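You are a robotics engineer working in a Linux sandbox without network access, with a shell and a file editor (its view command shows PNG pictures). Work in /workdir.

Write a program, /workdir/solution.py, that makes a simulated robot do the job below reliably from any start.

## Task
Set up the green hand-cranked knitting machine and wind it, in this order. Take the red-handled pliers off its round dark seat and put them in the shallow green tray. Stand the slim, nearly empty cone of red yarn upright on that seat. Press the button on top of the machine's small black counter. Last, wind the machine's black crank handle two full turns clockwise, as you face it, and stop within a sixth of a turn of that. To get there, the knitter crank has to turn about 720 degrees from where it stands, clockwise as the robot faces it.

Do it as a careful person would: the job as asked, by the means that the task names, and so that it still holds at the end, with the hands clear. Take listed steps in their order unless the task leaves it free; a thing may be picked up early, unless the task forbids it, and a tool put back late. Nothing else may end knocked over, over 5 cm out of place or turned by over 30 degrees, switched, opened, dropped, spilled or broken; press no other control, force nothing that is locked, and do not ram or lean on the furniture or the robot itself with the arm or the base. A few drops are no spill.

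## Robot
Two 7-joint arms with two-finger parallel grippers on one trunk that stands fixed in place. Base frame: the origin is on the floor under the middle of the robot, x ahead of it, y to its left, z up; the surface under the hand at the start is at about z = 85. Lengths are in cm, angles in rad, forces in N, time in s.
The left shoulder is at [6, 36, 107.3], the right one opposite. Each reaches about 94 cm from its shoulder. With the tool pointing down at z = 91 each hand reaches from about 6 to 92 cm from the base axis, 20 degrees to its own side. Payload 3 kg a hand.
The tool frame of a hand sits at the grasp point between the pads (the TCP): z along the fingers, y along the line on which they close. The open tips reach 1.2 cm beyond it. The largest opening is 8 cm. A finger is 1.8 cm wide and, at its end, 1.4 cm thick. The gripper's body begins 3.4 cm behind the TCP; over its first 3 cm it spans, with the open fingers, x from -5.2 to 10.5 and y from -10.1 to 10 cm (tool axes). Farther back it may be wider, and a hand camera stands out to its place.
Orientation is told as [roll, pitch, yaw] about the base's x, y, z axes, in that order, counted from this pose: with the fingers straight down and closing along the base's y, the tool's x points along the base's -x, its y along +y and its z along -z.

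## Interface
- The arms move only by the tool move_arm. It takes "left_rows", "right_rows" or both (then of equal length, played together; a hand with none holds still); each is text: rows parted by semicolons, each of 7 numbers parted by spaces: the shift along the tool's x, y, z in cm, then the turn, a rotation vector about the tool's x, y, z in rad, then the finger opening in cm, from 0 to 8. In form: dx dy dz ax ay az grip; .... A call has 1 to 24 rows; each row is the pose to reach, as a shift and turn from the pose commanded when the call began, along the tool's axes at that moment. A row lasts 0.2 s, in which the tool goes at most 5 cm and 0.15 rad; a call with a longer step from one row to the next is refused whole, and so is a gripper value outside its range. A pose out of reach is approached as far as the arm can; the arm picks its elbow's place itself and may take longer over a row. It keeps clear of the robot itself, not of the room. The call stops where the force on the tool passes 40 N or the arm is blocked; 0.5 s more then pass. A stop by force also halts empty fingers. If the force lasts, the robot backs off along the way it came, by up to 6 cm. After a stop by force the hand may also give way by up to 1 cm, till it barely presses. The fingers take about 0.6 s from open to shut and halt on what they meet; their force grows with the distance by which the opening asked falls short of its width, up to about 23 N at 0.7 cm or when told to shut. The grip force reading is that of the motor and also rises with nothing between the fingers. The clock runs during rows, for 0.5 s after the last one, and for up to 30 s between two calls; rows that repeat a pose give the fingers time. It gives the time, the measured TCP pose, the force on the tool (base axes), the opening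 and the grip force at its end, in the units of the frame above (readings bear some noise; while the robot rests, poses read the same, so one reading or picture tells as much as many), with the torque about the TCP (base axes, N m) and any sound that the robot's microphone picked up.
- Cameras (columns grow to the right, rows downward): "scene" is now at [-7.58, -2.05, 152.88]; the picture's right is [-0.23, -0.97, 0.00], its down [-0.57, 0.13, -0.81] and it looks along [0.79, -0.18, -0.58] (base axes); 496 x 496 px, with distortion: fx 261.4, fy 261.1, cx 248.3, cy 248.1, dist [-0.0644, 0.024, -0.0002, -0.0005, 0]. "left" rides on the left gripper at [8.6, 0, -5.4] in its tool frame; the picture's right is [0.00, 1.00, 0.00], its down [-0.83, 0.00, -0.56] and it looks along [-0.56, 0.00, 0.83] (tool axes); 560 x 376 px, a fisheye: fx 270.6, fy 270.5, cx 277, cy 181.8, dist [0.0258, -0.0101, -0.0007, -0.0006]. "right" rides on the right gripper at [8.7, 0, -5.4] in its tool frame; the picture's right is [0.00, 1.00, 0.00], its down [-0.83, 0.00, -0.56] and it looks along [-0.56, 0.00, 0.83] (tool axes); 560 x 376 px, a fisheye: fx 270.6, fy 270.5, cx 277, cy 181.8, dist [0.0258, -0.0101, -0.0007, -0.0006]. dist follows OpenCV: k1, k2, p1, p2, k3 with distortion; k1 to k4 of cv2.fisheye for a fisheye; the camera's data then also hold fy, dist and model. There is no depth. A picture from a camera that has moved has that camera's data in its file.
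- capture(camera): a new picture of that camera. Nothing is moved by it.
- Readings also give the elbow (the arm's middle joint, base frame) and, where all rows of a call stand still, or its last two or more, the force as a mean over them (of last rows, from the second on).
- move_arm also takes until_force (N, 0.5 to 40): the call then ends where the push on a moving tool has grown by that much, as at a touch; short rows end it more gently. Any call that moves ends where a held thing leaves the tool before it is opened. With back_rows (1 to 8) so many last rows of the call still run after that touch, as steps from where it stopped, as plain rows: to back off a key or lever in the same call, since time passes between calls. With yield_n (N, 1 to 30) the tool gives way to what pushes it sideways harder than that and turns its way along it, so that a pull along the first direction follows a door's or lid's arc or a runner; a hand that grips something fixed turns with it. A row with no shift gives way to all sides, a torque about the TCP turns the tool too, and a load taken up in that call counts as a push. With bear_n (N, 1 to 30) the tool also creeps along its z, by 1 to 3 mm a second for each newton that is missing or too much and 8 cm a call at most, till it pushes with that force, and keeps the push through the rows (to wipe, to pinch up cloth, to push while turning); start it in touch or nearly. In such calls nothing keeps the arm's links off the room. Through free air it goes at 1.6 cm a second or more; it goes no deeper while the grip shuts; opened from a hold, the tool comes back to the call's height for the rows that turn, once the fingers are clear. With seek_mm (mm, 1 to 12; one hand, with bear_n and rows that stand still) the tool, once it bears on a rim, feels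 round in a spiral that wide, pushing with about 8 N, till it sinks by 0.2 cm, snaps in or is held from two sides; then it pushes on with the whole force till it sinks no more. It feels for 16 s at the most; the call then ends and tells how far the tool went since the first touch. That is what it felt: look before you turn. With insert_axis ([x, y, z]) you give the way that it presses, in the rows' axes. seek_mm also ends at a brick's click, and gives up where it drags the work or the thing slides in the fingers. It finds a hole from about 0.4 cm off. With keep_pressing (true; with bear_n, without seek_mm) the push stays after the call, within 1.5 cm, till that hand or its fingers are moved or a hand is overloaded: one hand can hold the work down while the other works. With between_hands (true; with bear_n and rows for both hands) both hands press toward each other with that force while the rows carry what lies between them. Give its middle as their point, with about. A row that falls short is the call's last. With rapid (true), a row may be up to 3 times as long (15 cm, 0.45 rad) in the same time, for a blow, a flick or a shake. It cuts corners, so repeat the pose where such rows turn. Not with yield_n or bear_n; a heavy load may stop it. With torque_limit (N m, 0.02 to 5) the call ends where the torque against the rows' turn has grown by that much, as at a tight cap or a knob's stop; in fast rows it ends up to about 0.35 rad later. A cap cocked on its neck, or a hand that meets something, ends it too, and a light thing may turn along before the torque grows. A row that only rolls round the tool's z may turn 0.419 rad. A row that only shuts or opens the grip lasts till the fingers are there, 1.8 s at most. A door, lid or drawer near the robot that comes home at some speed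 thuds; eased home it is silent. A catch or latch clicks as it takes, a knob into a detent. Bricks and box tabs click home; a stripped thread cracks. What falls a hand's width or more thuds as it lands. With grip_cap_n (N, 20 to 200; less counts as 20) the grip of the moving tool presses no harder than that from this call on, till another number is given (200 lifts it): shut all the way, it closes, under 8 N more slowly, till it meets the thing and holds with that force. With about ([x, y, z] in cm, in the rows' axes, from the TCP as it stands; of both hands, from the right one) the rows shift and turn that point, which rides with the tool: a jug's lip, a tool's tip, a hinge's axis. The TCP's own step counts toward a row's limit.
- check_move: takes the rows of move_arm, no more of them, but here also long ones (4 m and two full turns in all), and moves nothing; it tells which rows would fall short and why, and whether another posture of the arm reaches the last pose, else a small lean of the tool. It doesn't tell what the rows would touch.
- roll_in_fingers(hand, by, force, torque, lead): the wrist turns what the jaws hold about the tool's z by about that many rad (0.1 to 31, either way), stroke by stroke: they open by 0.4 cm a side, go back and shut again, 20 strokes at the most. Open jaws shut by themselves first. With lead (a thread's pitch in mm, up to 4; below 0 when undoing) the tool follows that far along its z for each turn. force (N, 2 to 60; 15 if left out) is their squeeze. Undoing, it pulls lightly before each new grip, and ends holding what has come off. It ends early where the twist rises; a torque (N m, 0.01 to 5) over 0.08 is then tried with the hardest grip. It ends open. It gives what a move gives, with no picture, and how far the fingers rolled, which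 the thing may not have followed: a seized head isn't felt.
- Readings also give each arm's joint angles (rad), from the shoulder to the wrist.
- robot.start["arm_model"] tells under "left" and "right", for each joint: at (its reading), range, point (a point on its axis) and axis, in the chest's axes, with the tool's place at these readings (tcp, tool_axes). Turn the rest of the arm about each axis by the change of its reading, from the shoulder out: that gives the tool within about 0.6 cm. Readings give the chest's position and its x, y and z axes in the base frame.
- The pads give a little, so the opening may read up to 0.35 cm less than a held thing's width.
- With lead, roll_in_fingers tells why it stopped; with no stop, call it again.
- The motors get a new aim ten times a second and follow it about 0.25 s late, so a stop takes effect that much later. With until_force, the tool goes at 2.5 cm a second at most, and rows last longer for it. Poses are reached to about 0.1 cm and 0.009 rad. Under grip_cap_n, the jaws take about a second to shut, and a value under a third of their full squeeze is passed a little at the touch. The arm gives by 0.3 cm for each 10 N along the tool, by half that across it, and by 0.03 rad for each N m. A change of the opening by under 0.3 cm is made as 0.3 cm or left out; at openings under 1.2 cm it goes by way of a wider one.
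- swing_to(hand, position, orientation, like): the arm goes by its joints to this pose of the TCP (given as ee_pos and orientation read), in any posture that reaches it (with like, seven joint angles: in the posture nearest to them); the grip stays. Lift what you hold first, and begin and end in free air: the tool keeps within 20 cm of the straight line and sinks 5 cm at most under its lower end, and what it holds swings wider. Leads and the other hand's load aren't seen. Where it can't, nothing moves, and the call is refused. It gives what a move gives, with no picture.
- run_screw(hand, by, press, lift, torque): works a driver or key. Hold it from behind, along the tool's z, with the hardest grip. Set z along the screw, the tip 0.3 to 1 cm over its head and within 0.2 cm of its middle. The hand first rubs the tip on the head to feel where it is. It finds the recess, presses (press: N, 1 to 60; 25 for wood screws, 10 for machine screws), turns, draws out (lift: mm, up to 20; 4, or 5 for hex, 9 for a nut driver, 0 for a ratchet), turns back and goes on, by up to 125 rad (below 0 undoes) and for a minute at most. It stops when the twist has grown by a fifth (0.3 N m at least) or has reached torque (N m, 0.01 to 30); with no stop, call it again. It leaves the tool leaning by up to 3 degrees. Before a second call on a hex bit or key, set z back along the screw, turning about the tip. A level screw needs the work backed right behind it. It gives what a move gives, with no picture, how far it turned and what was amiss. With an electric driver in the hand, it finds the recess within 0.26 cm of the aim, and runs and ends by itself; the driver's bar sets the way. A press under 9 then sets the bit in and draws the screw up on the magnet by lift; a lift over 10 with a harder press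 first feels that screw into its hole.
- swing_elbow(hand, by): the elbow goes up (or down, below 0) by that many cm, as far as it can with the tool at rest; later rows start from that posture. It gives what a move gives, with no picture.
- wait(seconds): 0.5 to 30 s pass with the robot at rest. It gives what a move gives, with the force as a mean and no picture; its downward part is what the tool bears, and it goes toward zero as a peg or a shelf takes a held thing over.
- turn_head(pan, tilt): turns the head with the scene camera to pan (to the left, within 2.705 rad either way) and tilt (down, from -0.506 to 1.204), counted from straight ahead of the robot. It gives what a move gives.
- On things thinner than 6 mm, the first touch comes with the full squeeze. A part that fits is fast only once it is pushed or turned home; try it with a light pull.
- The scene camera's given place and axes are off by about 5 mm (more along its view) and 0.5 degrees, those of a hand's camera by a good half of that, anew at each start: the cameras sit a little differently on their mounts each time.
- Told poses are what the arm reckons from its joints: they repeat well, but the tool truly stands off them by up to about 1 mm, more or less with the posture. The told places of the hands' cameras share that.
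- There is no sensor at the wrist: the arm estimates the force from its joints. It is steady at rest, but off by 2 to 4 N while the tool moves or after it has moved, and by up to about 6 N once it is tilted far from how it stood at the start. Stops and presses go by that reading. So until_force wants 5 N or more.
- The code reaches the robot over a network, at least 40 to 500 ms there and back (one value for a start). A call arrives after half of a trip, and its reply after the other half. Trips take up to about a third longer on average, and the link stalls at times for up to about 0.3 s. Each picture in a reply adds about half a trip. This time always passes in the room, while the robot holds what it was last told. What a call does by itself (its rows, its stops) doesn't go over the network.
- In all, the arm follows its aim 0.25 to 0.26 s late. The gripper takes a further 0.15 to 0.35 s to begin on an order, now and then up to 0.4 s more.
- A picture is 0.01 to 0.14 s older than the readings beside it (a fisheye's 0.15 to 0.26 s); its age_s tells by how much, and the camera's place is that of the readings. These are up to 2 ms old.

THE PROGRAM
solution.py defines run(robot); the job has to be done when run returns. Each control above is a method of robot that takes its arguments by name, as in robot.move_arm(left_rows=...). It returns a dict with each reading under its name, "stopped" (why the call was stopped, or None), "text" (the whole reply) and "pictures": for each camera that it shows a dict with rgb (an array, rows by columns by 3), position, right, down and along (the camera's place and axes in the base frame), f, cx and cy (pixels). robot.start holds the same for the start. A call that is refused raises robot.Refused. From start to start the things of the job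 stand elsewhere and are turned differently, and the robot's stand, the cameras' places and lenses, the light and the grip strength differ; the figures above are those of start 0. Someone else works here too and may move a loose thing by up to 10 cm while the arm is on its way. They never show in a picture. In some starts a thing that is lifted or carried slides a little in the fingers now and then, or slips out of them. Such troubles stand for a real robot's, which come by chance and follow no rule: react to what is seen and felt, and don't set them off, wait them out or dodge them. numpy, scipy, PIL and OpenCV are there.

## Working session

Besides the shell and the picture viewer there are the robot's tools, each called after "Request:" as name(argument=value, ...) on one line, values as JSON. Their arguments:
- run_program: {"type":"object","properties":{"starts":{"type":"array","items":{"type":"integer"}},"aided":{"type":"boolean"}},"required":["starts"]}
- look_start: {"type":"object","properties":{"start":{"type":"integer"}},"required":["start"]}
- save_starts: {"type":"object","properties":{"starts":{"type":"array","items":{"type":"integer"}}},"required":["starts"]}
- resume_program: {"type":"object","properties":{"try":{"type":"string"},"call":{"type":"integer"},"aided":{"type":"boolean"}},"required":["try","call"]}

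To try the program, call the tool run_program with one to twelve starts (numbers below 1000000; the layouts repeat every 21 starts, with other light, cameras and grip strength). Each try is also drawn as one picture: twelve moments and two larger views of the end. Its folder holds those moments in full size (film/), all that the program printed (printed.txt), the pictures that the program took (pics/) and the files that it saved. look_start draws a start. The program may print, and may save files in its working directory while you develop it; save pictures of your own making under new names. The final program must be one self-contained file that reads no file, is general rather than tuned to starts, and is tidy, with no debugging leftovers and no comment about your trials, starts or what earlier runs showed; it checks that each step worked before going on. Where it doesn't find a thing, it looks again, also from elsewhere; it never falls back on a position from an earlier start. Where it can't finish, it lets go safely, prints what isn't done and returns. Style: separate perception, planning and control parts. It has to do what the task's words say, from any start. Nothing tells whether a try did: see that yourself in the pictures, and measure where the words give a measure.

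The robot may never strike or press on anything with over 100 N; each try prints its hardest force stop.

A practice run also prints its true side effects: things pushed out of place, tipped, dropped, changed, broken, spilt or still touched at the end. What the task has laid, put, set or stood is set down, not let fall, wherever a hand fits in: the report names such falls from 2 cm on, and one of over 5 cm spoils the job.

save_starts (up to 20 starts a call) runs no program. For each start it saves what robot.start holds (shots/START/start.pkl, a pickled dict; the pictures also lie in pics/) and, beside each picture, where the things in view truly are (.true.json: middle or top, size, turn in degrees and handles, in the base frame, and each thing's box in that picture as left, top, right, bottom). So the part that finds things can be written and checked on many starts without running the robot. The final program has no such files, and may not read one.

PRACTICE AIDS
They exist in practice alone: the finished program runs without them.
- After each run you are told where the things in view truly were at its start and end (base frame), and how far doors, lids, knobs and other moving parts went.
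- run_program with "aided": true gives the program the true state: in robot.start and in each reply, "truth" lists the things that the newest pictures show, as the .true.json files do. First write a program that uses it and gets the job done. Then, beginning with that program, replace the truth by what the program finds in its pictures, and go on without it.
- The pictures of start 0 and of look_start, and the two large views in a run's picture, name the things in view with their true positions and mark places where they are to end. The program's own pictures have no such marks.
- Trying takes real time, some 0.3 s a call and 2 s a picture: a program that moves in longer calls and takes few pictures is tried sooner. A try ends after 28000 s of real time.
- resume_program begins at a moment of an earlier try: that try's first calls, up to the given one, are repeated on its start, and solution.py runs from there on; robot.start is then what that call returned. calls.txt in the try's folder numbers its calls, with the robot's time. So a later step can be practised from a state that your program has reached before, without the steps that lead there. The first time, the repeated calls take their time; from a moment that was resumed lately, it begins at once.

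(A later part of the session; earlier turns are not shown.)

Request:
run_program(starts=[116,117,118,119,120,121,122,123,124,125,126,127])

```text
start 116: the program ran to its end; ended at 200 s after 117 calls; force stops 0; side effects: none; picture: runs/039_start116/film.png
truly, at the start (base frame, cm): pliers middle [86.8, 25.1, 87.9], turned 90.0 degrees; passed sample tray top [43.5, 45.3, 85.4], turned 1.0 degrees; nearly empty cone middle [60.4, 31.7, 93.7], turned 175.0 degrees; knitter supply seat top [86.0, 25.0, 87.1], turned -90.0 degrees; knitter zero button middle [74.0, 11.5, 91.6], slid to -0.0 (shut 0.0, open 0.4); knitter crank middle [67.8, -2.0, 99.0], turned to 0.0 degrees (shut 0.0, open 360.0); passed sample tray middle [43.5, 45.3, 86.7], turned 1.0 degrees; wax ring middle [40.5, 8.0, 85.8], turned 90.0 degrees; knitter cam ring middle [87.0, -2.2, 110.3], turned to 0.0 degrees (shut 0.0, open 360.0)
truly, at the end (base frame, cm): pliers middle [43.7, 45.5, 86.2], turned 28.0 degrees; passed sample tray top [43.5, 45.3, 85.4], turned 1.0 degrees; nearly empty cone middle [85.8, 25.5, 95.8], turned -170.0 degrees; knitter supply seat top [86.0, 25.0, 87.1], turned -90.0 degrees; knitter zero button middle [74.0, 11.5, 91.6], slid to -0.0 (shut 0.0, open 0.4); knitter crank middle [67.8, -2.1, 99.0], turned to 718.7 degrees (shut 0.0, open 360.0); passed sample tray middle [43.5, 45.3, 86.7], turned 1.0 degrees
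truly, parts that move: knitter zero button slides from 0 (shut) to 4 (open) mm: -0 at the start, -0 to 4 on the way, -0 at the end; knitter crank turns from 0 (shut) to 360 (open) degrees: 0 at the start, 0 to 718.7 on the way, 718.7 at the end; knitter cam ring turns from 0 (shut) to 360 (open) degrees: 0 at the start, 0 to 0 on the way, 0 at the end; hand winder crank turns from 0 (shut) to 360 (open) degrees: 0 at the start, 0 to 0 on the way, 0 at the end; hand winder platter turns from 0 (shut) to 360 (open) degrees: 0 at the start, 0 to 0 on the way, 0 at the end; guides drawer slides from 0 (shut) to 360 (open) mm: 0 at the start, 0 to 0 on the way, 0 at the end

start 117: the program ran to its end; ended at 270 s after 132 calls; force stops 0; side effects: none; picture: runs/039_start117/film.png
truly, at the start (base frame, cm): pliers middle [80.7, -0.1, 87.9], turned 164.0 degrees; passed sample tray top [41.0, 35.4, 85.4], turned 41.0 degrees; nearly empty cone middle [57.3, -8.8, 93.7], turned 146.0 degrees; knitter supply seat top [81.0, 0.0, 87.1], turned -90.0 degrees; knitter zero button middle [69.0, -13.5, 91.6], slid to -0.0 (shut 0.0, open 0.4); knitter crank middle [62.8, -27.0, 99.0], turned to 0.0 degrees (shut 0.0, open 360.0); knitter cam ring middle [82.0, -27.2, 110.3], turned to 0.0 degrees (shut 0.0, open 360.0); hand winder platter middle [68.0, 50.5, 98.7], turned to 0.0 degrees (shut 0.0, open 360.0); wax ring middle [39.0, -1.3, 85.8], turned 90.0 degrees
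truly, at the end (base frame, cm): pliers middle [40.2, 34.8, 86.2], turned -111.0 degrees; passed sample tray top [41.0, 35.4, 85.4], turned 41.0 degrees; nearly empty cone middle [81.0, -0.2, 95.8], turned 161.0 degrees; knitter supply seat top [81.0, 0.0, 87.1], turned -90.0 degrees; knitter zero button middle [69.0, -13.5, 91.6], slid to -0.0 (shut 0.0, open 0.4); knitter crank middle [62.8, -27.1, 99.0], turned to 718.7 degrees (shut 0.0, open 360.0); hand winder crank middle [56.7, 50.5, 90.2], turned to 0.0 degrees (shut 0.0, open 360.0); hand winder platter middle [68.0, 50.5, 98.7], turned to 0.0 degrees (shut 0.0, open 360.0); passed sample tray middle [41.0, 35.4, 86.7], turned 41.0 degrees
truly, parts that move: knitter zero button slides from 0 (shut) to 4 (open) mm: -0 at the start, -0 to 4 on the way, -0 at the end; knitter crank turns from 0 (shut) to 360 (open) degrees: 0 at the start, 0 to 718.7 on the way, 718.7 at the end; knitter cam ring turns from 0 (shut) to 360 (open) degrees: 0 at the start, 0 to 0 on the way, 0 at the end; hand winder platter turns from 0 (shut) to 360 (open) degrees: 0 at the start, 0 to 0 on the way, 0 at the end; hand winder crank turns from 0 (shut) to 360 (open) degrees: 0 at the start, 0 to 0 on the way, 0 at the end; guides drawer slides from 0 (shut) to 360 (open) mm: 0 at the start, 0 to 0 on the way, 0 at the end

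start 118: the program ran to its end; ended at 201 s after 120 calls; force stops 0; side effects: none; picture: runs/039_start118/film.png
truly, at the start (base frame, cm): pliers middle [80.7, 11.8, 87.9], turned -88.0 degrees; passed sample tray top [44.5, 34.2, 85.4], turned 66.0 degrees; nearly empty cone middle [48.4, -9.0, 93.7], turned -117.0 degrees; knitter supply seat top [81.0, 10.0, 87.1], turned -90.0 degrees; knitter zero button middle [69.0, -3.5, 91.6], slid to -0.0 (shut 0.0, open 0.4); knitter crank middle [62.8, -17.0, 99.0], turned to 0.0 degrees (shut 0.0, open 360.0); knitter cam ring middle [82.0, -17.1, 110.3], turned to 0.0 degrees (shut 0.0, open 360.0); passed sample tray middle [44.5, 34.2, 86.7], turned 66.0 degrees; wax ring middle [39.0, -15.1, 85.8], turned 90.0 degrees
truly, at the end (base frame, cm): pliers middle [44.1, 33.7, 86.2], turned -86.0 degrees; passed sample tray top [44.5, 34.3, 85.4], turned 66.0 degrees; nearly empty cone middle [80.7, 9.9, 95.8], turned -87.0 degrees; knitter supply seat top [81.0, 10.0, 87.1], turned -90.0 degrees; knitter zero button middle [69.0, -3.5, 91.6], slid to -0.0 (shut 0.0, open 0.4); knitter crank middle [62.8, -17.1, 99.0], turned to 718.7 degrees (shut 0.0, open 360.0); hand winder crank middle [56.7, 60.5, 90.2], turned to 0.0 degrees (shut 0.0, open 360.0)
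truly, parts that move: knitter zero button slides from 0 (shut) to 4 (open) mm: -0 at the start, -0 to 4 on the way, -0 at the end; knitter crank turns from 0 (shut) to 360 (open) degrees: 0 at the start, 0 to 718.7 on the way, 718.7 at the end; knitter cam ring turns from 0 (shut) to 360 (open) degrees: 0 at the start, 0 to 0 on the way, 0 at the end; hand winder crank turns from 0 (shut) to 360 (open) degrees: 0 at the start, 0 to 0 on the way, 0 at the end; guides drawer slides from 0 (shut) to 360 (open) mm: 0 at the start, 0 to 0 on the way, 0 at the end; hand winder platter turns from 0 (shut) to 360 (open) degrees: 0 at the start, 0 to 0 on the way, 0 at the end

start 119: the program ran to its end; ended at 239 s after 126 calls; force stops 0; side effects: none; picture: runs/039_start119/film.png
truly, at the start (base frame, cm): pliers middle [81.2, 1.2, 87.9], turned 63.0 degrees; passed sample tray top [43.6, 23.5, 85.4], turned -9.0 degrees; nearly empty cone middle [56.3, -8.6, 93.7], turned 10.0 degrees; knitter supply seat top [81.0, 0.0, 87.1], turned -90.0 degrees; knitter zero button middle [69.0, -13.5, 91.6], slid to -0.0 (shut 0.0, open 0.4); knitter crank middle [62.8, -27.0, 99.0], turned to 0.0 degrees (shut 0.0, open 360.0); passed sample tray middle [43.6, 23.5, 86.7], turned -9.0 degrees; knitter cam ring middle [82.0, -27.1, 110.3], turned to 0.0 degrees (shut 0.0, open 360.0); wax ring middle [39.0, -22.4, 85.8], turned 90.0 degrees; hand winder platter middle [68.0, 50.5, 98.7], turned to 0.0 degrees (shut 0.0, open 360.0); hand winder crank middle [56.7, 50.5, 90.2], turned to 0.0 degrees (shut 0.0, open 360.0)
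truly, at the end (base frame, cm): pliers middle [44.1, 25.0, 86.2], turned 144.0 degrees; passed sample tray top [43.6, 23.6, 85.4], turned -9.0 degrees; nearly empty cone middle [80.8, -0.3, 95.8], turned 44.0 degrees; knitter supply seat top [81.0, 0.0, 87.1], turned -90.0 degrees; knitter zero button middle [69.0, -13.5, 91.6], slid to -0.0 (shut 0.0, open 0.4); knitter crank middle [62.8, -26.9, 99.0], turned to 721.6 degrees (shut 0.0, open 360.0); hand winder crank middle [56.7, 50.5, 90.2], turned to 0.0 degrees (shut 0.0, open 360.0); hand winder platter middle [68.0, 50.5, 98.7], turned to 0.0 degrees (shut 0.0, open 360.0)
truly, parts that move: knitter zero button slides from 0 (shut) to 4 (open) mm: -0 at the start, -0 to 4 on the way, -0 at the end; knitter crank turns from 0 (shut) to 360 (open) degrees: 0 at the start, 0 to 721.6 on the way, 721.6 at the end; knitter cam ring turns from 0 (shut) to 360 (open) degrees: 0 at the start, 0 to 0 on the way, 0 at the end; hand winder platter turns from 0 (shut) to 360 (open) degrees: 0 at the start, 0 to 0 on the way, 0 at the end; hand winder crank turns from 0 (shut) to 360 (open) degrees: 0 at the start, 0 to 0 on the way, 0 at the end; guides drawer slides from 0 (shut) to 360 (open) mm: 0 at the start, 0 to 0 on the way, 0 at the end

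start 120: the program ran to its end; ended at 206 s after 126 calls; force stops 0; side effects: none; picture: runs/039_start120/film.png
truly, at the start (base frame, cm): pliers middle [81.8, 5.1, 87.9], turned 90.0 degrees; passed sample tray top [54.6, 27.9, 85.4], turned -33.0 degrees; nearly empty cone middle [48.0, -22.4, 93.7], turned 117.0 degrees; knitter supply seat top [81.0, 5.0, 87.1], turned -90.0 degrees; knitter zero button middle [69.0, -8.5, 91.6], slid to -0.0 (shut 0.0, open 0.4); knitter crank middle [62.8, -22.0, 99.0], turned to 0.0 degrees (shut 0.0, open 360.0); knitter cam ring middle [82.0, -22.2, 110.3], turned to 0.0 degrees (shut 0.0, open 360.0); passed sample tray middle [54.6, 27.9, 86.7], turned -33.0 degrees; hand winder platter middle [68.0, 55.5, 98.7], turned to 0.0 degrees (shut 0.0, open 360.0); wax ring middle [39.0, -15.0, 85.8], turned 90.0 degrees
truly, at the end (base frame, cm): pliers middle [54.1, 27.7, 86.2], turned -31.0 degrees; passed sample tray top [54.6, 27.9, 85.4], turned -32.0 degrees; nearly empty cone middle [81.1, 4.7, 95.8], turned 133.0 degrees; knitter supply seat top [81.0, 5.0, 87.1], turned -90.0 degrees; knitter zero button middle [69.0, -8.5, 91.6], slid to -0.0 (shut 0.0, open 0.4); knitter crank middle [62.8, -22.1, 99.0], turned to 718.1 degrees (shut 0.0, open 360.0); hand winder crank middle [56.7, 55.5, 90.2], turned to 0.0 degrees (shut 0.0, open 360.0); hand winder platter middle [68.0, 55.5, 98.7], turned to 0.0 degrees (shut 0.0, open 360.0)
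truly, parts that move: knitter zero button slides from 0 (shut) to 4 (open) mm: -0 at the start, -0 to 4 on the way, -0 at the end; knitter crank turns from 0 (shut) to 360 (open) degrees: 0 at the start, 0 to 718.1 on the way, 718.1 at the end; knitter cam ring turns from 0 (shut) to 360 (open) degrees: 0 at the start, 0 to 0 on the way, 0 at the end; hand winder platter turns from 0 (shut) to 360 (open) degrees: 0 at the start, 0 to 0 on the way, 0 at the end; hand winder crank turns from 0 (shut) to 360 (open) degrees: 0 at the start, 0 to 0 on the way, 0 at the end; guides drawer slides from 0 (shut) to 360 (open) mm: 0 at the start, 0 to 0 on the way, 0 at the end

start 121: the program ran to its end; ended at 354 s after 202 calls; force stops 0; side effects: none; picture: runs/039_start121/film.png
truly, at the start (base frame, cm): pliers middle [86.8, -4.9, 87.9], turned 90.0 degrees; passed sample tray top [53.7, 26.3, 85.4], turned 96.0 degrees; nearly empty cone middle [56.7, -13.9, 93.7], turned 72.0 degrees; knitter supply seat top [86.0, -5.0, 87.1], turned -90.0 degrees; knitter zero button middle [74.0, -18.5, 91.6], slid to -0.0 (shut 0.0, open 0.4); knitter crank middle [67.8, -32.0, 99.0], turned to 0.0 degrees (shut 0.0, open 360.0); knitter cam ring middle [87.0, -32.2, 110.3], turned to 0.0 degrees (shut 0.0, open 360.0); passed sample tray middle [53.7, 26.3, 86.7], turned 96.0 degrees
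truly, at the end (base frame, cm): pliers middle [54.2, 25.7, 86.2], turned -110.0 degrees; passed sample tray top [55.6, 25.8, 85.4], turned 96.0 degrees; nearly empty cone middle [85.5, -4.7, 95.8], turned 117.0 degrees; knitter supply seat top [86.0, -5.0, 87.1], turned -90.0 degrees; knitter zero button middle [74.0, -18.5, 91.6], slid to -0.0 (shut 0.0, open 0.4); knitter crank middle [67.8, -31.8, 99.0], turned to 722.3 degrees (shut 0.0, open 360.0)
truly, parts that move: knitter zero button slides from 0 (shut) to 4 (open) mm: -0 at the start, -0 to 4 on the way, -0 at the end; knitter crank turns from 0 (shut) to 360 (open) degrees: 0 at the start, 0 to 722.3 on the way, 722.3 at the end; knitter cam ring turns from 0 (shut) to 360 (open) degrees: 0 at the start, 0 to 0 on the way, 0 at the end; guides drawer slides from 0 (shut) to 360 (open) mm: 0 at the start, 0 to 0 on the way, 0 at the end; hand winder crank turns from 0 (shut) to 360 (open) degrees: 0 at the start, 0 to 0 on the way, 0 at the end; hand winder platter turns from 0 (shut) to 360 (open) degrees: 0 at the start, 0 to 0 on the way, 0 at the end

start 122: the program ran to its end; ended at 200 s after 125 calls; force stops 0; side effects: none; picture: runs/039_start122/film.png
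truly, at the start (base frame, cm): pliers middle [77.6, 4.3, 87.9], turned 166.0 degrees; passed sample tray top [41.5, 39.1, 85.4], turned -109.0 degrees; nearly empty cone middle [43.6, -14.1, 93.7], turned 81.0 degrees; knitter supply seat top [76.0, 5.0, 87.1], turned -90.0 degrees; knitter zero button middle [64.0, -8.5, 91.6], slid to -0.0 (shut 0.0, open 0.4); knitter crank middle [57.8, -22.0, 99.0], turned to 0.0 degrees (shut 0.0, open 360.0); knitter cam ring middle [77.0, -22.2, 110.3], turned to 0.0 degrees (shut 0.0, open 360.0); hand winder platter middle [63.0, 55.5, 98.7], turned to 0.0 degrees (shut 0.0, open 360.0)
truly, at the end (base frame, cm): pliers middle [43.2, 39.0, 86.2], turned 44.0 degrees; passed sample tray top [41.6, 39.1, 85.4], turned -109.0 degrees; nearly empty cone middle [76.1, 4.9, 95.8], turned 112.0 degrees; knitter supply seat top [76.0, 5.0, 87.1], turned -90.0 degrees; knitter zero button middle [64.0, -8.5, 91.6], slid to -0.0 (shut 0.0, open 0.4); knitter crank middle [57.8, -22.0, 99.0], turned to 719.9 degrees (shut 0.0, open 360.0); hand winder platter middle [63.0, 55.5, 98.7], turned to 0.0 degrees (shut 0.0, open 360.0); hand winder crank middle [51.7, 55.5, 90.2], turned to 0.0 degrees (shut 0.0, open 360.0); passed sample tray middle [41.6, 39.1, 86.7], turned -109.0 degrees
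truly, parts that move: knitter zero button slides from 0 (shut) to 4 (open) mm: -0 at the start, -0 to 4 on the way, -0 at the end; knitter crank turns from 0 (shut) to 360 (open) degrees: 0 at the start, 0 to 719.9 on the way, 719.9 at the end; knitter cam ring turns from 0 (shut) to 360 (open) degrees: 0 at the start, 0 to 0 on the way, 0 at the end; hand winder platter turns from 0 (shut) to 360 (open) degrees: 0 at the start, 0 to 0 on the way, 0 at the end; hand winder crank turns from 0 (shut) to 360 (open) degrees: 0 at the start, 0 to 0 on the way, 0 at the end; guides drawer slides from 0 (shut) to 360 (open) mm: 0 at the start, 0 to 0 on the way, 0 at the end

start 123: the program ran to its end; ended at 241 s after 138 calls; force stops 0; side effects: none; picture: runs/039_start123/film.png
truly, at the start (base frame, cm): pliers middle [87.4, 0.6, 87.9], turned -97.0 degrees; passed sample tray top [48.0, 26.7, 85.4], turned -163.0 degrees; nearly empty cone middle [60.3, 0.1, 93.7], turned 169.0 degrees; knitter supply seat top [86.0, 0.0, 87.1], turned -90.0 degrees; knitter zero button middle [74.0, -13.5, 91.6], slid to -0.0 (shut 0.0, open 0.4); knitter crank middle [67.8, -27.0, 99.0], turned to 0.0 degrees (shut 0.0, open 360.0); wax ring middle [44.0, -20.5, 85.8], turned 90.0 degrees; knitter cam ring middle [87.0, -27.2, 110.3], turned to 0.0 degrees (shut 0.0, open 360.0); passed sample tray middle [48.0, 26.7, 86.7], turned -163.0 degrees; hand winder platter middle [73.0, 50.5, 98.7], turned to 0.0 degrees (shut 0.0, open 360.0)
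truly, at the end (base frame, cm): pliers middle [48.7, 27.2, 86.2], turned 44.0 degrees; passed sample tray top [48.0, 26.7, 85.4], turned -163.0 degrees; nearly empty cone middle [86.2, 0.0, 95.8], turned -145.0 degrees; knitter supply seat top [86.0, 0.0, 87.1], turned -90.0 degrees; knitter zero button middle [74.0, -13.5, 91.6], slid to -0.0 (shut 0.0, open 0.4); knitter crank middle [67.8, -27.1, 99.0], turned to 718.8 degrees (shut 0.0, open 360.0)
truly, parts that move: knitter zero button slides from 0 (shut) to 4 (open) mm: -0 at the start, -0 to 4 on the way, -0 at the end; knitter crank turns from 0 (shut) to 360 (open) degrees: 0 at the start, 0 to 718.8 on the way, 718.8 at the end; knitter cam ring turns from 0 (shut) to 360 (open) degrees: 0 at the start, 0 to 0 on the way, 0 at the end; hand winder platter turns from 0 (shut) to 360 (open) degrees: 0 at the start, 0 to 0 on the way, 0 at the end; hand winder crank turns from 0 (shut) to 360 (open) degrees: 0 at the start, 0 to 0 on the way, 0 at the end; guides drawer slides from 0 (shut) to 360 (open) mm: 0 at the start, 0 to 0 on the way, 0 at the end

start 124: the program ran to its end; ended at 234 s after 135 calls; force stops 0; side effects: none; picture: runs/039_start124/film.png
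truly, at the start (base frame, cm): pliers middle [78.0, -14.9, 87.9], turned -171.0 degrees; passed sample tray top [35.1, 15.7, 85.4], turned -105.0 degrees; nearly empty cone middle [42.0, -44.2, 93.7], turned -175.0 degrees; knitter supply seat top [76.0, -15.0, 87.1], turned -90.0 degrees; knitter zero button middle [64.0, -28.5, 91.6], slid to -0.0 (shut 0.0, open 0.4); knitter crank middle [57.8, -42.0, 99.0], turned to 0.0 degrees (shut 0.0, open 360.0); wax ring middle [39.0, -32.0, 85.8], turned 90.0 degrees; knitter cam ring middle [77.0, -42.1, 110.3], turned to 0.0 degrees (shut 0.0, open 360.0)
truly, at the end (base frame, cm): pliers middle [33.4, 16.2, 86.2], turned -134.0 degrees; passed sample tray top [35.2, 15.8, 85.4], turned -105.0 degrees; nearly empty cone middle [76.4, -15.5, 95.8], turned -141.0 degrees; knitter supply seat top [76.0, -15.0, 87.1], turned -90.0 degrees; knitter zero button middle [64.0, -28.5, 91.6], slid to -0.0 (shut 0.0, open 0.4); knitter crank middle [57.8, -42.1, 99.0], turned to 718.5 degrees (shut 0.0, open 360.0); yarn cone middle [39.0, 77.0, 93.7], turned -99.0 degrees; hand winder platter middle [63.0, 35.5, 98.7], turned to 0.0 degrees (shut 0.0, open 360.0); hand winder crank middle [51.7, 35.5, 90.2], turned to 0.0 degrees (shut 0.0, open 360.0)
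truly, parts that move: knitter zero button slides from 0 (shut) to 4 (open) mm: -0 at the start, -0 to 4 on the way, -0 at the end; knitter crank turns from 0 (shut) to 360 (open) degrees: 0 at the start, 0 to 718.5 on the way, 718.5 at the end; knitter cam ring turns from 0 (shut) to 360 (open) degrees: 0 at the start, 0 to 0 on the way, 0 at the end; hand winder platter turns from 0 (shut) to 360 (open) degrees: 0 at the start, 0 to 0 on the way, 0 at the end; hand winder crank turns from 0 (shut) to 360 (open) degrees: 0 at the start, 0 to 0 on the way, 0 at the end; guides drawer slides from 0 (shut) to 360 (open) mm: 0 at the start, 0 to 0 on the way, 0 at the end

start 125: the program ran to its end; ended at 256 s after 142 calls; force stops 0; side effects: none; picture: runs/039_start125/film.png
truly, at the start (base frame, cm): pliers middle [85.1, 1.8, 87.9], turned -99.0 degrees; passed sample tray top [59.7, 15.2, 85.4], turned -4.0 degrees; nearly empty cone middle [66.4, -13.9, 93.7], turned -36.0 degrees; knitter supply seat top [86.0, 0.0, 87.1], turned -90.0 degrees; knitter zero button middle [74.0, -13.5, 91.6], slid to -0.0 (shut 0.0, open 0.4); knitter crank middle [67.8, -27.0, 99.0], turned to 0.0 degrees (shut 0.0, open 360.0); knitter cam ring middle [87.0, -27.2, 110.3], turned to 0.0 degrees (shut 0.0, open 360.0); passed sample tray middle [59.7, 15.2, 86.7], turned -4.0 degrees; wax ring middle [44.0, -13.5, 85.8], turned 90.0 degrees
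truly, at the end (base frame, cm): pliers middle [59.8, 13.9, 86.2], turned -31.0 degrees; passed sample tray top [59.6, 15.2, 85.4], turned -4.0 degrees; nearly empty cone middle [86.0, -0.3, 95.8], turned -6.0 degrees; knitter supply seat top [86.0, 0.0, 87.1], turned -90.0 degrees; knitter zero button middle [74.0, -13.5, 91.6], slid to -0.0 (shut 0.0, open 0.4); knitter crank middle [67.8, -27.2, 99.0], turned to 717.4 degrees (shut 0.0, open 360.0)
truly, parts that move: knitter zero button slides from 0 (shut) to 4 (open) mm: -0 at the start, -0 to 4 on the way, -0 at the end; knitter crank turns from 0 (shut) to 360 (open) degrees: 0 at the start, 0 to 717.4 on the way, 717.4 at the end; knitter cam ring turns from 0 (shut) to 360 (open) degrees: 0 at the start, 0 to 0 on the way, 0 at the end; guides drawer slides from 0 (shut) to 360 (open) mm: 0 at the start, 0 to 0 on the way, 0 at the end; hand winder platter turns from 0 (shut) to 360 (open) degrees: 0 at the start, 0 to 0 on the way, 0 at the end; hand winder crank turns from 0 (shut) to 360 (open) degrees: 0 at the start, 0 to 0 on the way, 0 at the end

start 126: the program ran to its end; ended at 222 s after 129 calls; force stops 0; side effects: none; picture: runs/039_start126/film.png
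truly, at the start (base frame, cm): pliers middle [85.5, 1.6, 87.9], turned 19.0 degrees; passed sample tray top [56.7, 8.8, 85.4], turned 82.0 degrees; nearly empty cone middle [49.8, -40.9, 93.7], turned 80.0 degrees; knitter supply seat top [86.0, 0.0, 87.1], turned -90.0 degrees; knitter zero button middle [74.0, -13.5, 91.6], slid to -0.0 (shut 0.0, open 0.4); knitter crank middle [67.8, -27.0, 99.0], turned to 0.0 degrees (shut 0.0, open 360.0); wax ring middle [44.0, -29.5, 85.8], turned 90.0 degrees; passed sample tray middle [56.7, 8.8, 86.7], turned 82.0 degrees
truly, at the end (base frame, cm): pliers middle [58.6, 8.8, 86.2], turned 55.0 degrees; passed sample tray top [56.7, 8.8, 85.4], turned 82.0 degrees; nearly empty cone middle [85.8, -0.3, 95.8], turned 110.0 degrees; knitter supply seat top [86.0, 0.0, 87.1], turned -90.0 degrees; knitter zero button middle [74.0, -13.5, 91.6], slid to -0.0 (shut 0.0, open 0.4); knitter crank middle [67.8, -27.0, 99.0], turned to 720.2 degrees (shut 0.0, open 360.0)
truly, parts that move: knitter zero button slides from 0 (shut) to 4 (open) mm: -0 at the start, -0 to 4 on the way, -0 at the end; knitter crank turns from 0 (shut) to 360 (open) degrees: 0 at the start, 0 to 720.2 on the way, 720.2 at the end; hand winder platter turns from 0 (shut) to 360 (open) degrees: 0 at the start, 0 to 0 on the way, 0 at the end; hand winder crank turns from 0 (shut) to 360 (open) degrees: 0 at the start, 0 to 0 on the way, 0 at the end; guides drawer slides from 0 (shut) to 360 (open) mm: 0 at the start, 0 to 0 on the way, 0 at the end; knitter cam ring turns from 0 (shut) to 360 (open) degrees: 0 at the start, 0 to 0 on the way, 0 at the end

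start 127: the program ran to its end; ended at 223 s after 135 calls; force stops 0; side effects: none; picture: runs/039_start127/film.png
truly, at the start (base frame, cm): pliers middle [92.3, 9.8, 87.9], turned -138.0 degrees; passed sample tray top [71.8, 32.0, 85.4], turned -88.0 degrees; nearly empty cone middle [58.5, -5.0, 93.7], turned -87.0 degrees; knitter supply seat top [91.0, 10.0, 87.1], turned -90.0 degrees; knitter zero button middle [79.0, -3.5, 91.6], slid to -0.0 (shut 0.0, open 0.4); knitter crank middle [72.8, -17.0, 99.0], turned to 0.0 degrees (shut 0.0, open 360.0); knitter cam ring middle [92.0, -17.1, 110.3], turned to 0.0 degrees (shut 0.0, open 360.0); passed sample tray middle [71.8, 32.0, 86.7], turned -88.0 degrees
truly, at the end (base frame, cm): pliers middle [70.9, 31.3, 86.2], turned -88.0 degrees; passed sample tray top [71.8, 32.0, 85.4], turned -88.0 degrees; nearly empty cone middle [91.3, 10.2, 95.8], turned -26.0 degrees; knitter supply seat top [91.0, 10.0, 87.1], turned -90.0 degrees; knitter zero button middle [79.0, -3.5, 91.6], slid to -0.0 (shut 0.0, open 0.4); knitter crank middle [72.8, -16.9, 99.0], turned to 720.9 degrees (shut 0.0, open 360.0)
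truly, parts that move: knitter zero button slides from 0 (shut) to 4 (open) mm: -0 at the start, -0 to 4 on the way, -0 at the end; knitter crank turns from 0 (shut) to 360 (open) degrees: 0 at the start, 0 to 720.9 on the way, 720.9 at the end; knitter cam ring turns from 0 (shut) to 360 (open) degrees: 0 at the start, 0 to 0 on the way, 0 at the end; guides drawer slides from 0 (shut) to 360 (open) mm: 0 at the start, 0 to 0 on the way, 0 at the end; hand winder platter turns from 0 (shut) to 360 (open) degrees: 0 at the start, 0 to 0 on the way, 0 at the end; hand winder crank turns from 0 (shut) to 360 (open) degrees: 0 at the start, 0 to 0 on the way, 0 at the end
```

View /workdir/runs/039_start121/film.png

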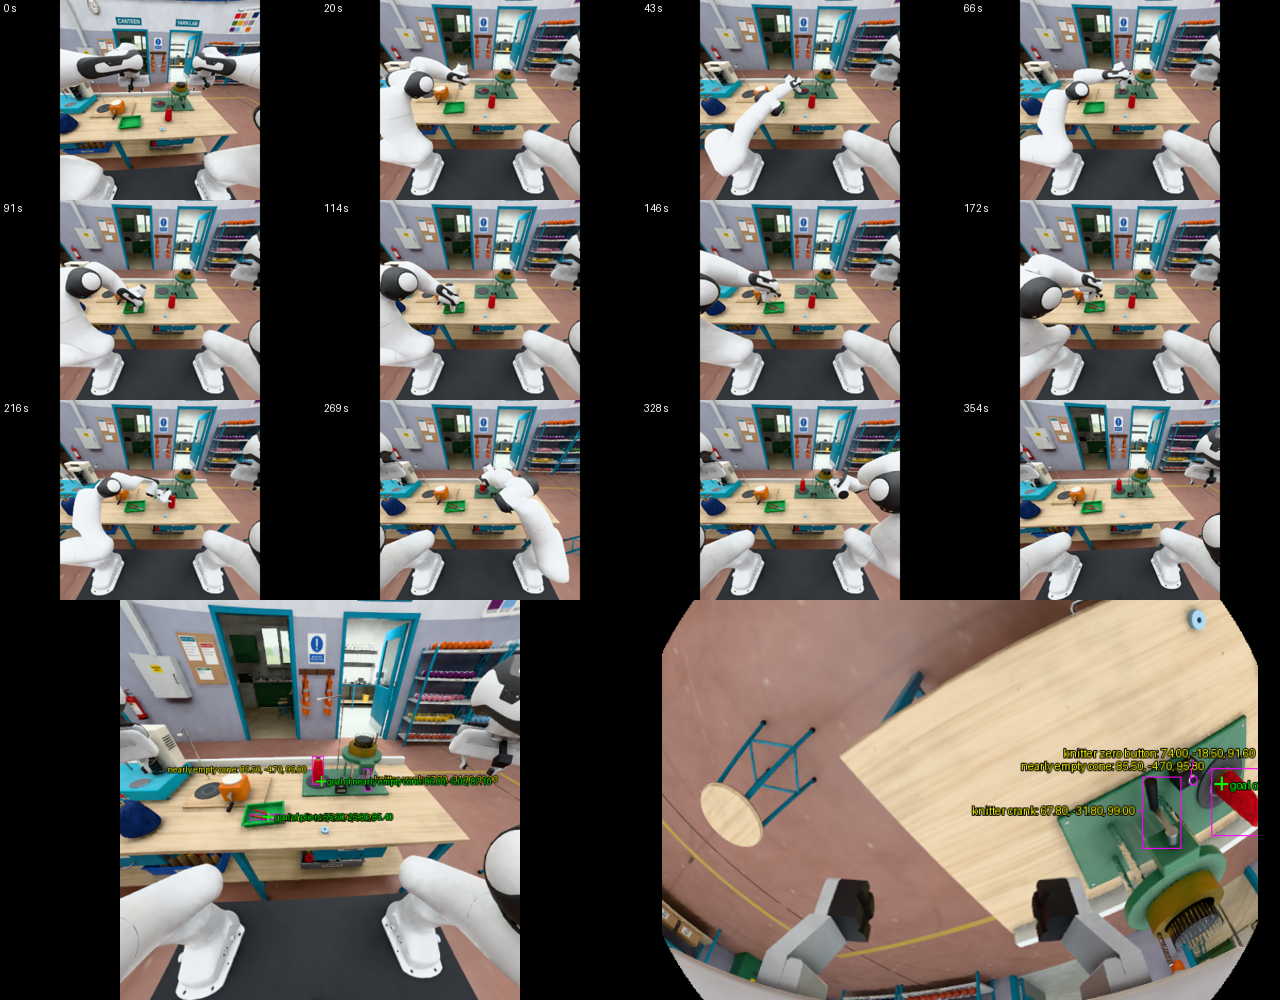

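View /workdir/runs/039_start126/film.png

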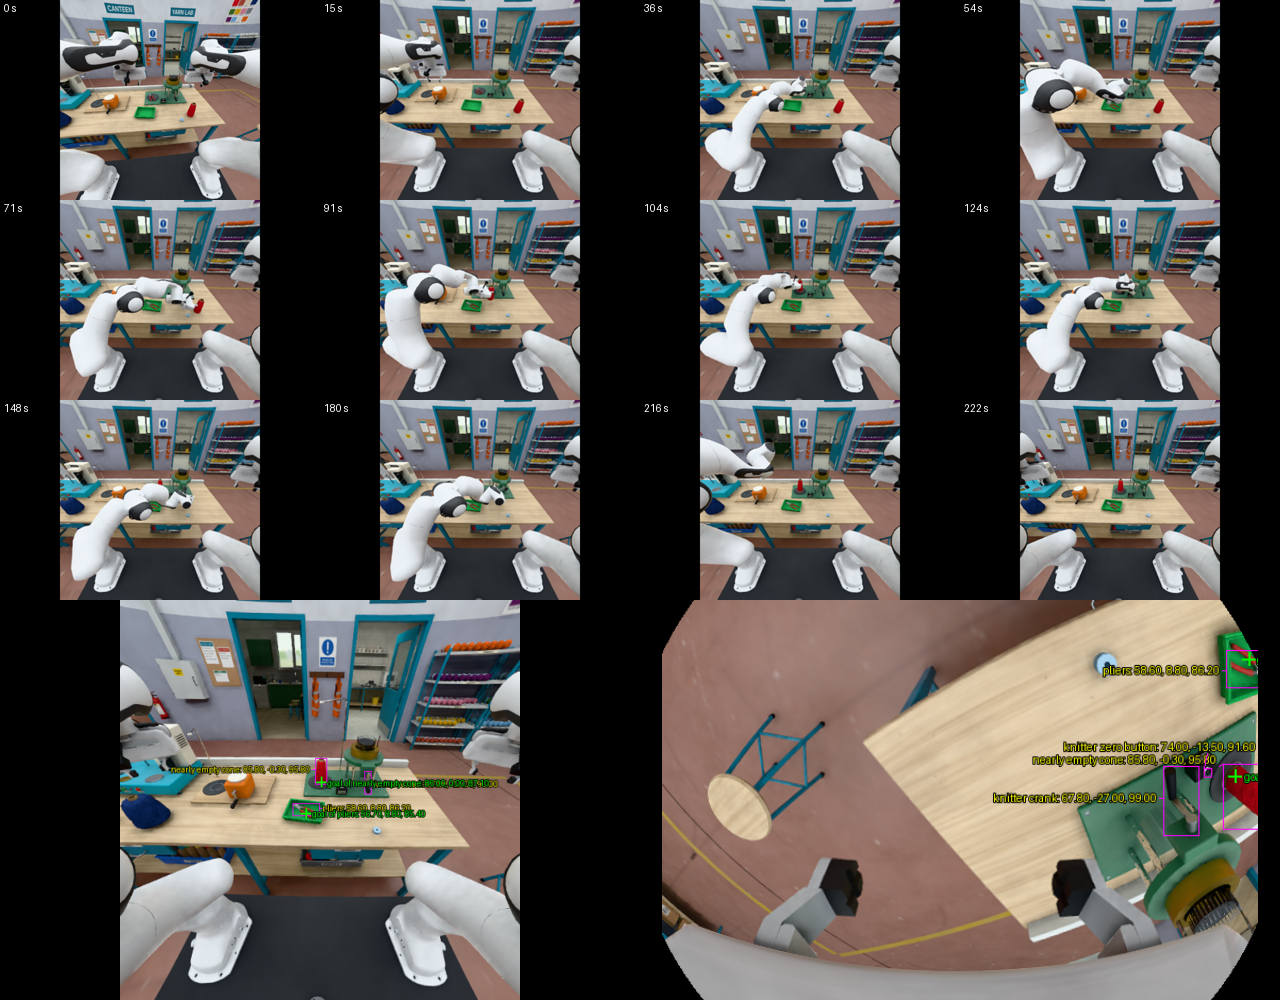

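```bash
cd /workdir && cat runs/039_start*/printed.txt; ls runs/039_start121 runs/039_start121/pics | head -100; cut -c1-150 runs/039_start121/calls.txt | sed -n 1,140p
```

```text
runs/039_start121:
calls.txt
film
film.png
pics
printed.txt
solution.py

runs/039_start121/pics:
000_left.json
000_left.png
000_right.json
000_right.png
000_scene.json
000_scene.png
007_scene.json
007_scene.png
009_right.json
009_right.png
013_left.json
013_left.png
017_left.json
017_left.png
024_left.json
024_left.png
026_left.json
026_left.png
037_left.json
037_left.png
045_left.json
045_left.png
048_left.json
048_left.png
057_left.json
057_left.png
066_left.json
066_left.png
068_left.json
068_left.png
070_left.json
070_left.png
074_left.json
074_left.png
076_left.json
076_left.png
085_left.json
085_left.png
093_left.json
093_left.png
096_left.json
096_left.png
098_left.json
098_left.png
102_left.json
102_left.png
104_left.json
104_left.png
111_left.json
111_left.png
114_left.json
114_left.png
116_left.json
116_left.png
121_left.json
121_left.png
123_left.json
123_left.png
131_left.json
131_left.png
139_left.json
139_left.png
141_left.json
141_left.png
144_left.json
144_left.png
148_left.json
148_left.png
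150_left.json
150_left.png
156_left.json
156_left.png
158_left.json
158_left.png
160_left.json
160_left.png
163_left.json
163_left.png
165_left.json
165_left.png
167_left.json
167_left.png
174_left.json
174_left.png
181_right.json
181_right.png
201_right.json
201_right.png
206_right.json
206_right.png
211_right.json
1 1.6 s swing_to
2 3.8 s swing_to
3 5.3 s swing_to
4 7.1 s swing_to
5 8.3 s turn_head
6 8.5 s capture
7 11.4 s swing_to
8 11.6 s capture
9 14.3 s swing_to
10 17.2 s swing_to
11 17.4 s capture
12 20.1 s swing_to
13 23.4 s swing_to
14 23.5 s capture
15 31.7 s swing_to
16 34.5 s swing_to
17 37.3 s swing_to
18 38.1 s move_arm
19 38.2 s capture
20 39.8 s move_arm
21 39.9 s capture
22 43.2 s move_arm
23 47.9 s move_arm
24 48.9 s move_arm
25 51.1 s move_arm
26 52.5 s move_arm
27 54.3 s move_arm
28 55.8 s move_arm
29 55.9 s capture
30 60.8 s swing_to
31 63.3 s swing_to
32 66.0 s swing_to
33 68.8 s swing_to
34 69.6 s move_arm
35 69.7 s capture
36 71.3 s move_arm
37 71.4 s capture
38 74.5 s move_arm
39 77.4 s move_arm
40 78.6 s move_arm
41 80.1 s move_arm
42 85.5 s move_arm
43 87.1 s move_arm
44 87.2 s capture
45 89.5 s move_arm
46 91.5 s move_arm
47 92.6 s move_arm
48 94.0 s move_arm
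49 95.9 s move_arm
50 97.3 s move_arm
51 97.4 s capture
52 99.9 s swing_to
53 100.1 s capture
54 101.4 s swing_to
55 101.5 s capture
56 107.1 s swing_to
57 107.9 s move_arm
58 108.1 s capture
59 109.6 s move_arm
60 109.7 s capture
61 111.3 s move_arm
62 114.3 s move_arm
63 115.9 s move_arm
64 117.2 s move_arm
65 119.1 s move_arm
66 120.9 s move_arm
67 121.1 s capture
68 125.0 s move_arm
69 126.4 s move_arm
70 127.6 s move_arm
71 129.1 s move_arm
72 130.9 s move_arm
73 132.3 s move_arm
74 132.4 s capture
75 136.2 s swing_to
76 136.3 s capture
77 137.7 s swing_to
78 137.8 s capture
79 145.6 s swing_to
80 146.4 s move_arm
81 146.5 s capture
82 148.1 s move_arm
83 148.2 s capture
84 151.3 s move_arm
85 154.2 s move_arm
86 156.0 s move_arm
87 157.8 s move_arm
88 159.4 s move_arm
89 159.6 s capture
90 163.2 s swing_to
91 163.3 s capture
92 164.7 s swing_to
93 164.8 s capture
94 169.6 s swing_to
95 171.8 s swing_to
96 172.8 s move_arm
97 172.9 s capture
98 174.8 s move_arm
99 174.9 s capture
100 176.9 s move_arm
101 180.1 s move_arm
102 182.2 s move_arm
103 183.7 s move_arm
104 185.8 s move_arm
105 186.8 s move_arm
106 186.9 s capture
107 190.9 s move_arm
108 193.0 s move_arm
109 194.1 s move_arm
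110 195.6 s move_arm
111 197.5 s move_arm
112 199.0 s move_arm
113 199.1 s capture
114 202.0 s swing_to
115 202.1 s capture
116 203.5 s swing_to
117 203.6 s capture
118 207.2 s swing_to
119 208.9 s swing_to
120 209.7 s move_arm
121 209.9 s capture
122 211.6 s move_arm
123 211.7 s capture
124 216.0 s move_arm
125 218.5 s move_arm
126 219.7 s move_arm
127 221.7 s move_arm
128 221.9 s capture
129 223.8 s move_arm
130 223.9 s capture
131 225.8 s move_arm
132 225.9 s capture
133 227.8 s move_arm
134 227.9 s capture
135 229.9 s move_arm
136 230.0 s capture
137 231.7 s move_arm
138 231.8 s capture
139 233.4 s move_arm
140 234.9 s move_arm
```

```bash
cd /workdir && python - <<'P'
import cv2,numpy as np
ids=[48,57,66,68,70,76,85,93,96,104,111,114,123,131,139,141]
ims=[]
for i in ids:
    im=cv2.imread(f'runs/039_start121/pics/{i:03d}_left.png'); im=cv2.resize(im,(420,282)); cv2.putText(im,str(i),(5,25),0,.8,(0,255,255),2); ims.append(im)
cv2.imwrite('/tmp/show.png',np.vstack([np.hstack(ims[i:i+4]) for i in range(0,16,4)]))
P
```

```text
(no output)
```

View /tmp/show.png

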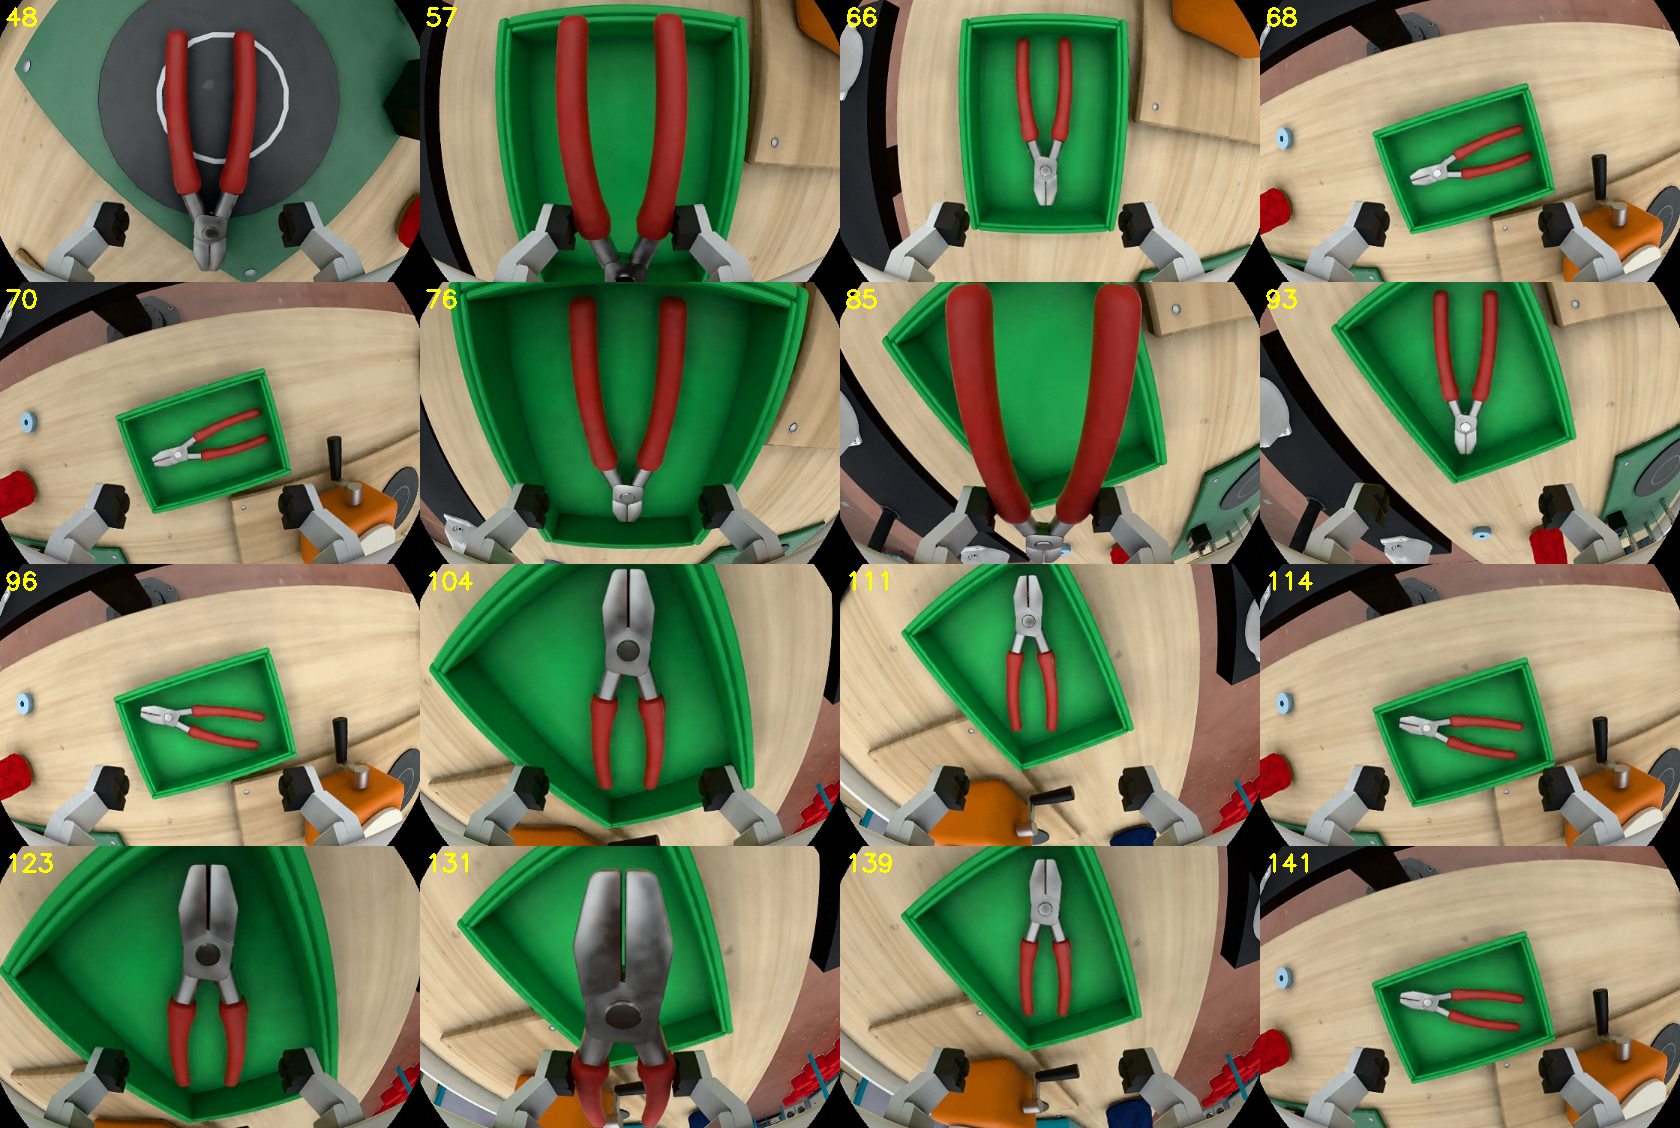

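```bash
cd /workdir && grep -n "def arrived" -A14 src/c_plan.py; sed -n '/^class PliersCargo/,/^class ConeCargo/p' src/c_plan.py | head -5; grep -n "^class " src/c_plan.py
```

```text
217:    def arrived(self, scene):
218-        raise NotImplementedError
219-
220-    def approach(self, tool, step=2.0):
221-        stops = [*self.stations(tool), tool]
222-        return stops[:1] + [pose for a, b in zip(stops, stops[1:]) for pose in line(a, b, step)]
223-
224-
225-class Pliers(Cargo):
226-    name, heights, leeway = "pliers", (3.0, 5.0, 9.0, 18.0), 0.6
227-    HANDLES = np.array([(x, side * y, z) for x, y, z, _ in PLIERS_HANDLE for side in (1, -1)])
228-    # Where they can be gripped, best first: cost, x, and the halves that lie between the pads.
229-    SITES = ((0.0, 0.2, (1, -1)), (2.0, -2.0, (1, -1)), (4.0, -4.0, (1, -1)),
230-             *((cost, x, (side,)) for cost, x in ((4.5, -1.0), (5.0, -3.0), (6.5, -5.5)) for side in (1, -1)))
231-    # Where they can be pinched to shift them: cost, x, the most skew, the opening to come with.
--
339:    def arrived(self, scene):
340-        in_tray = scene.tray.local(scene.pliers(self.shape(scene.spread)[:, :3]))
341-        return (np.abs(in_tray) < (*np.add(TRAY_INNER, 0.4), TRAY_RIM - 0.8)).all()
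342-
343-
344-class Cone(Cargo):
345-    name, heights, leeway = "cone", (2.0, 4.0, 8.0, 14.0), 1.1
346-    # The tool's tilt from the cone's axis, and how far below the top it can grip at that tilt.
347-    SITES = ((1.45, 5.0), (1.3, 4.0), (1.1, 2.9), (0.85, 2.1), (1.66, 5.0))
348-    # Where it can be pinched to shift it: height, the tool's tilts, whether the camera is toward its top.
349-    PINCHES = ((0.1, (1.9, 2.1, 2.3, 2.5), True), (15.8, (0.45, 0.65, 0.85, 1.1, 1.45), False),
350-               (15.8, (1.1, 1.45, 1.75, 1.95), True))
351-    SHAPE = np.vstack([(0, 0, z, cone_radius(z) - 0.1) for z in (4, 6.5, 9, 11.5, 13.5)]
352-                      + [np.column_stack([rings([(z, r)], count=10), np.full(10, s)])
353-                         for z, r, s in ((0.8, 2.9, 0.8), (14.8, 1.8, 0.8), (16.9, 1.35, 0.5))])
--
397:    def arrived(self, scene):
398-        return upright(scene.cone) and np.hypot(*scene.machine.local(scene.cone.p)[:2]) < 2.2
399-
400-
401-PLIERS, CONE = Pliers(), Cone()
402-
403-
404-class Room:
405-    """Everything that one arm has to keep clear of, as boxes, upright drums, rods and spheres."""
406-
407-    def __init__(self, scene, other_arm, without=()):
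408-        m = scene.machine
409-        self.floor = m.p[2]
410-        self.boxes = [(m, *PLATE), (m, *GEARBOX), (m, *BOARD), (m, *WINDER),
411-                      (m, np.array(COUNTER[0]) - 0.2, np.array(COUNTER[1]) + 0.2),
6:class Scene:
66:class Arm:
154:class Grip:
175:class Cargo:
225:class Pliers(Cargo):
344:class Cone(Cargo):
404:class Room:
455:class Planner:
747:class Fork:
```

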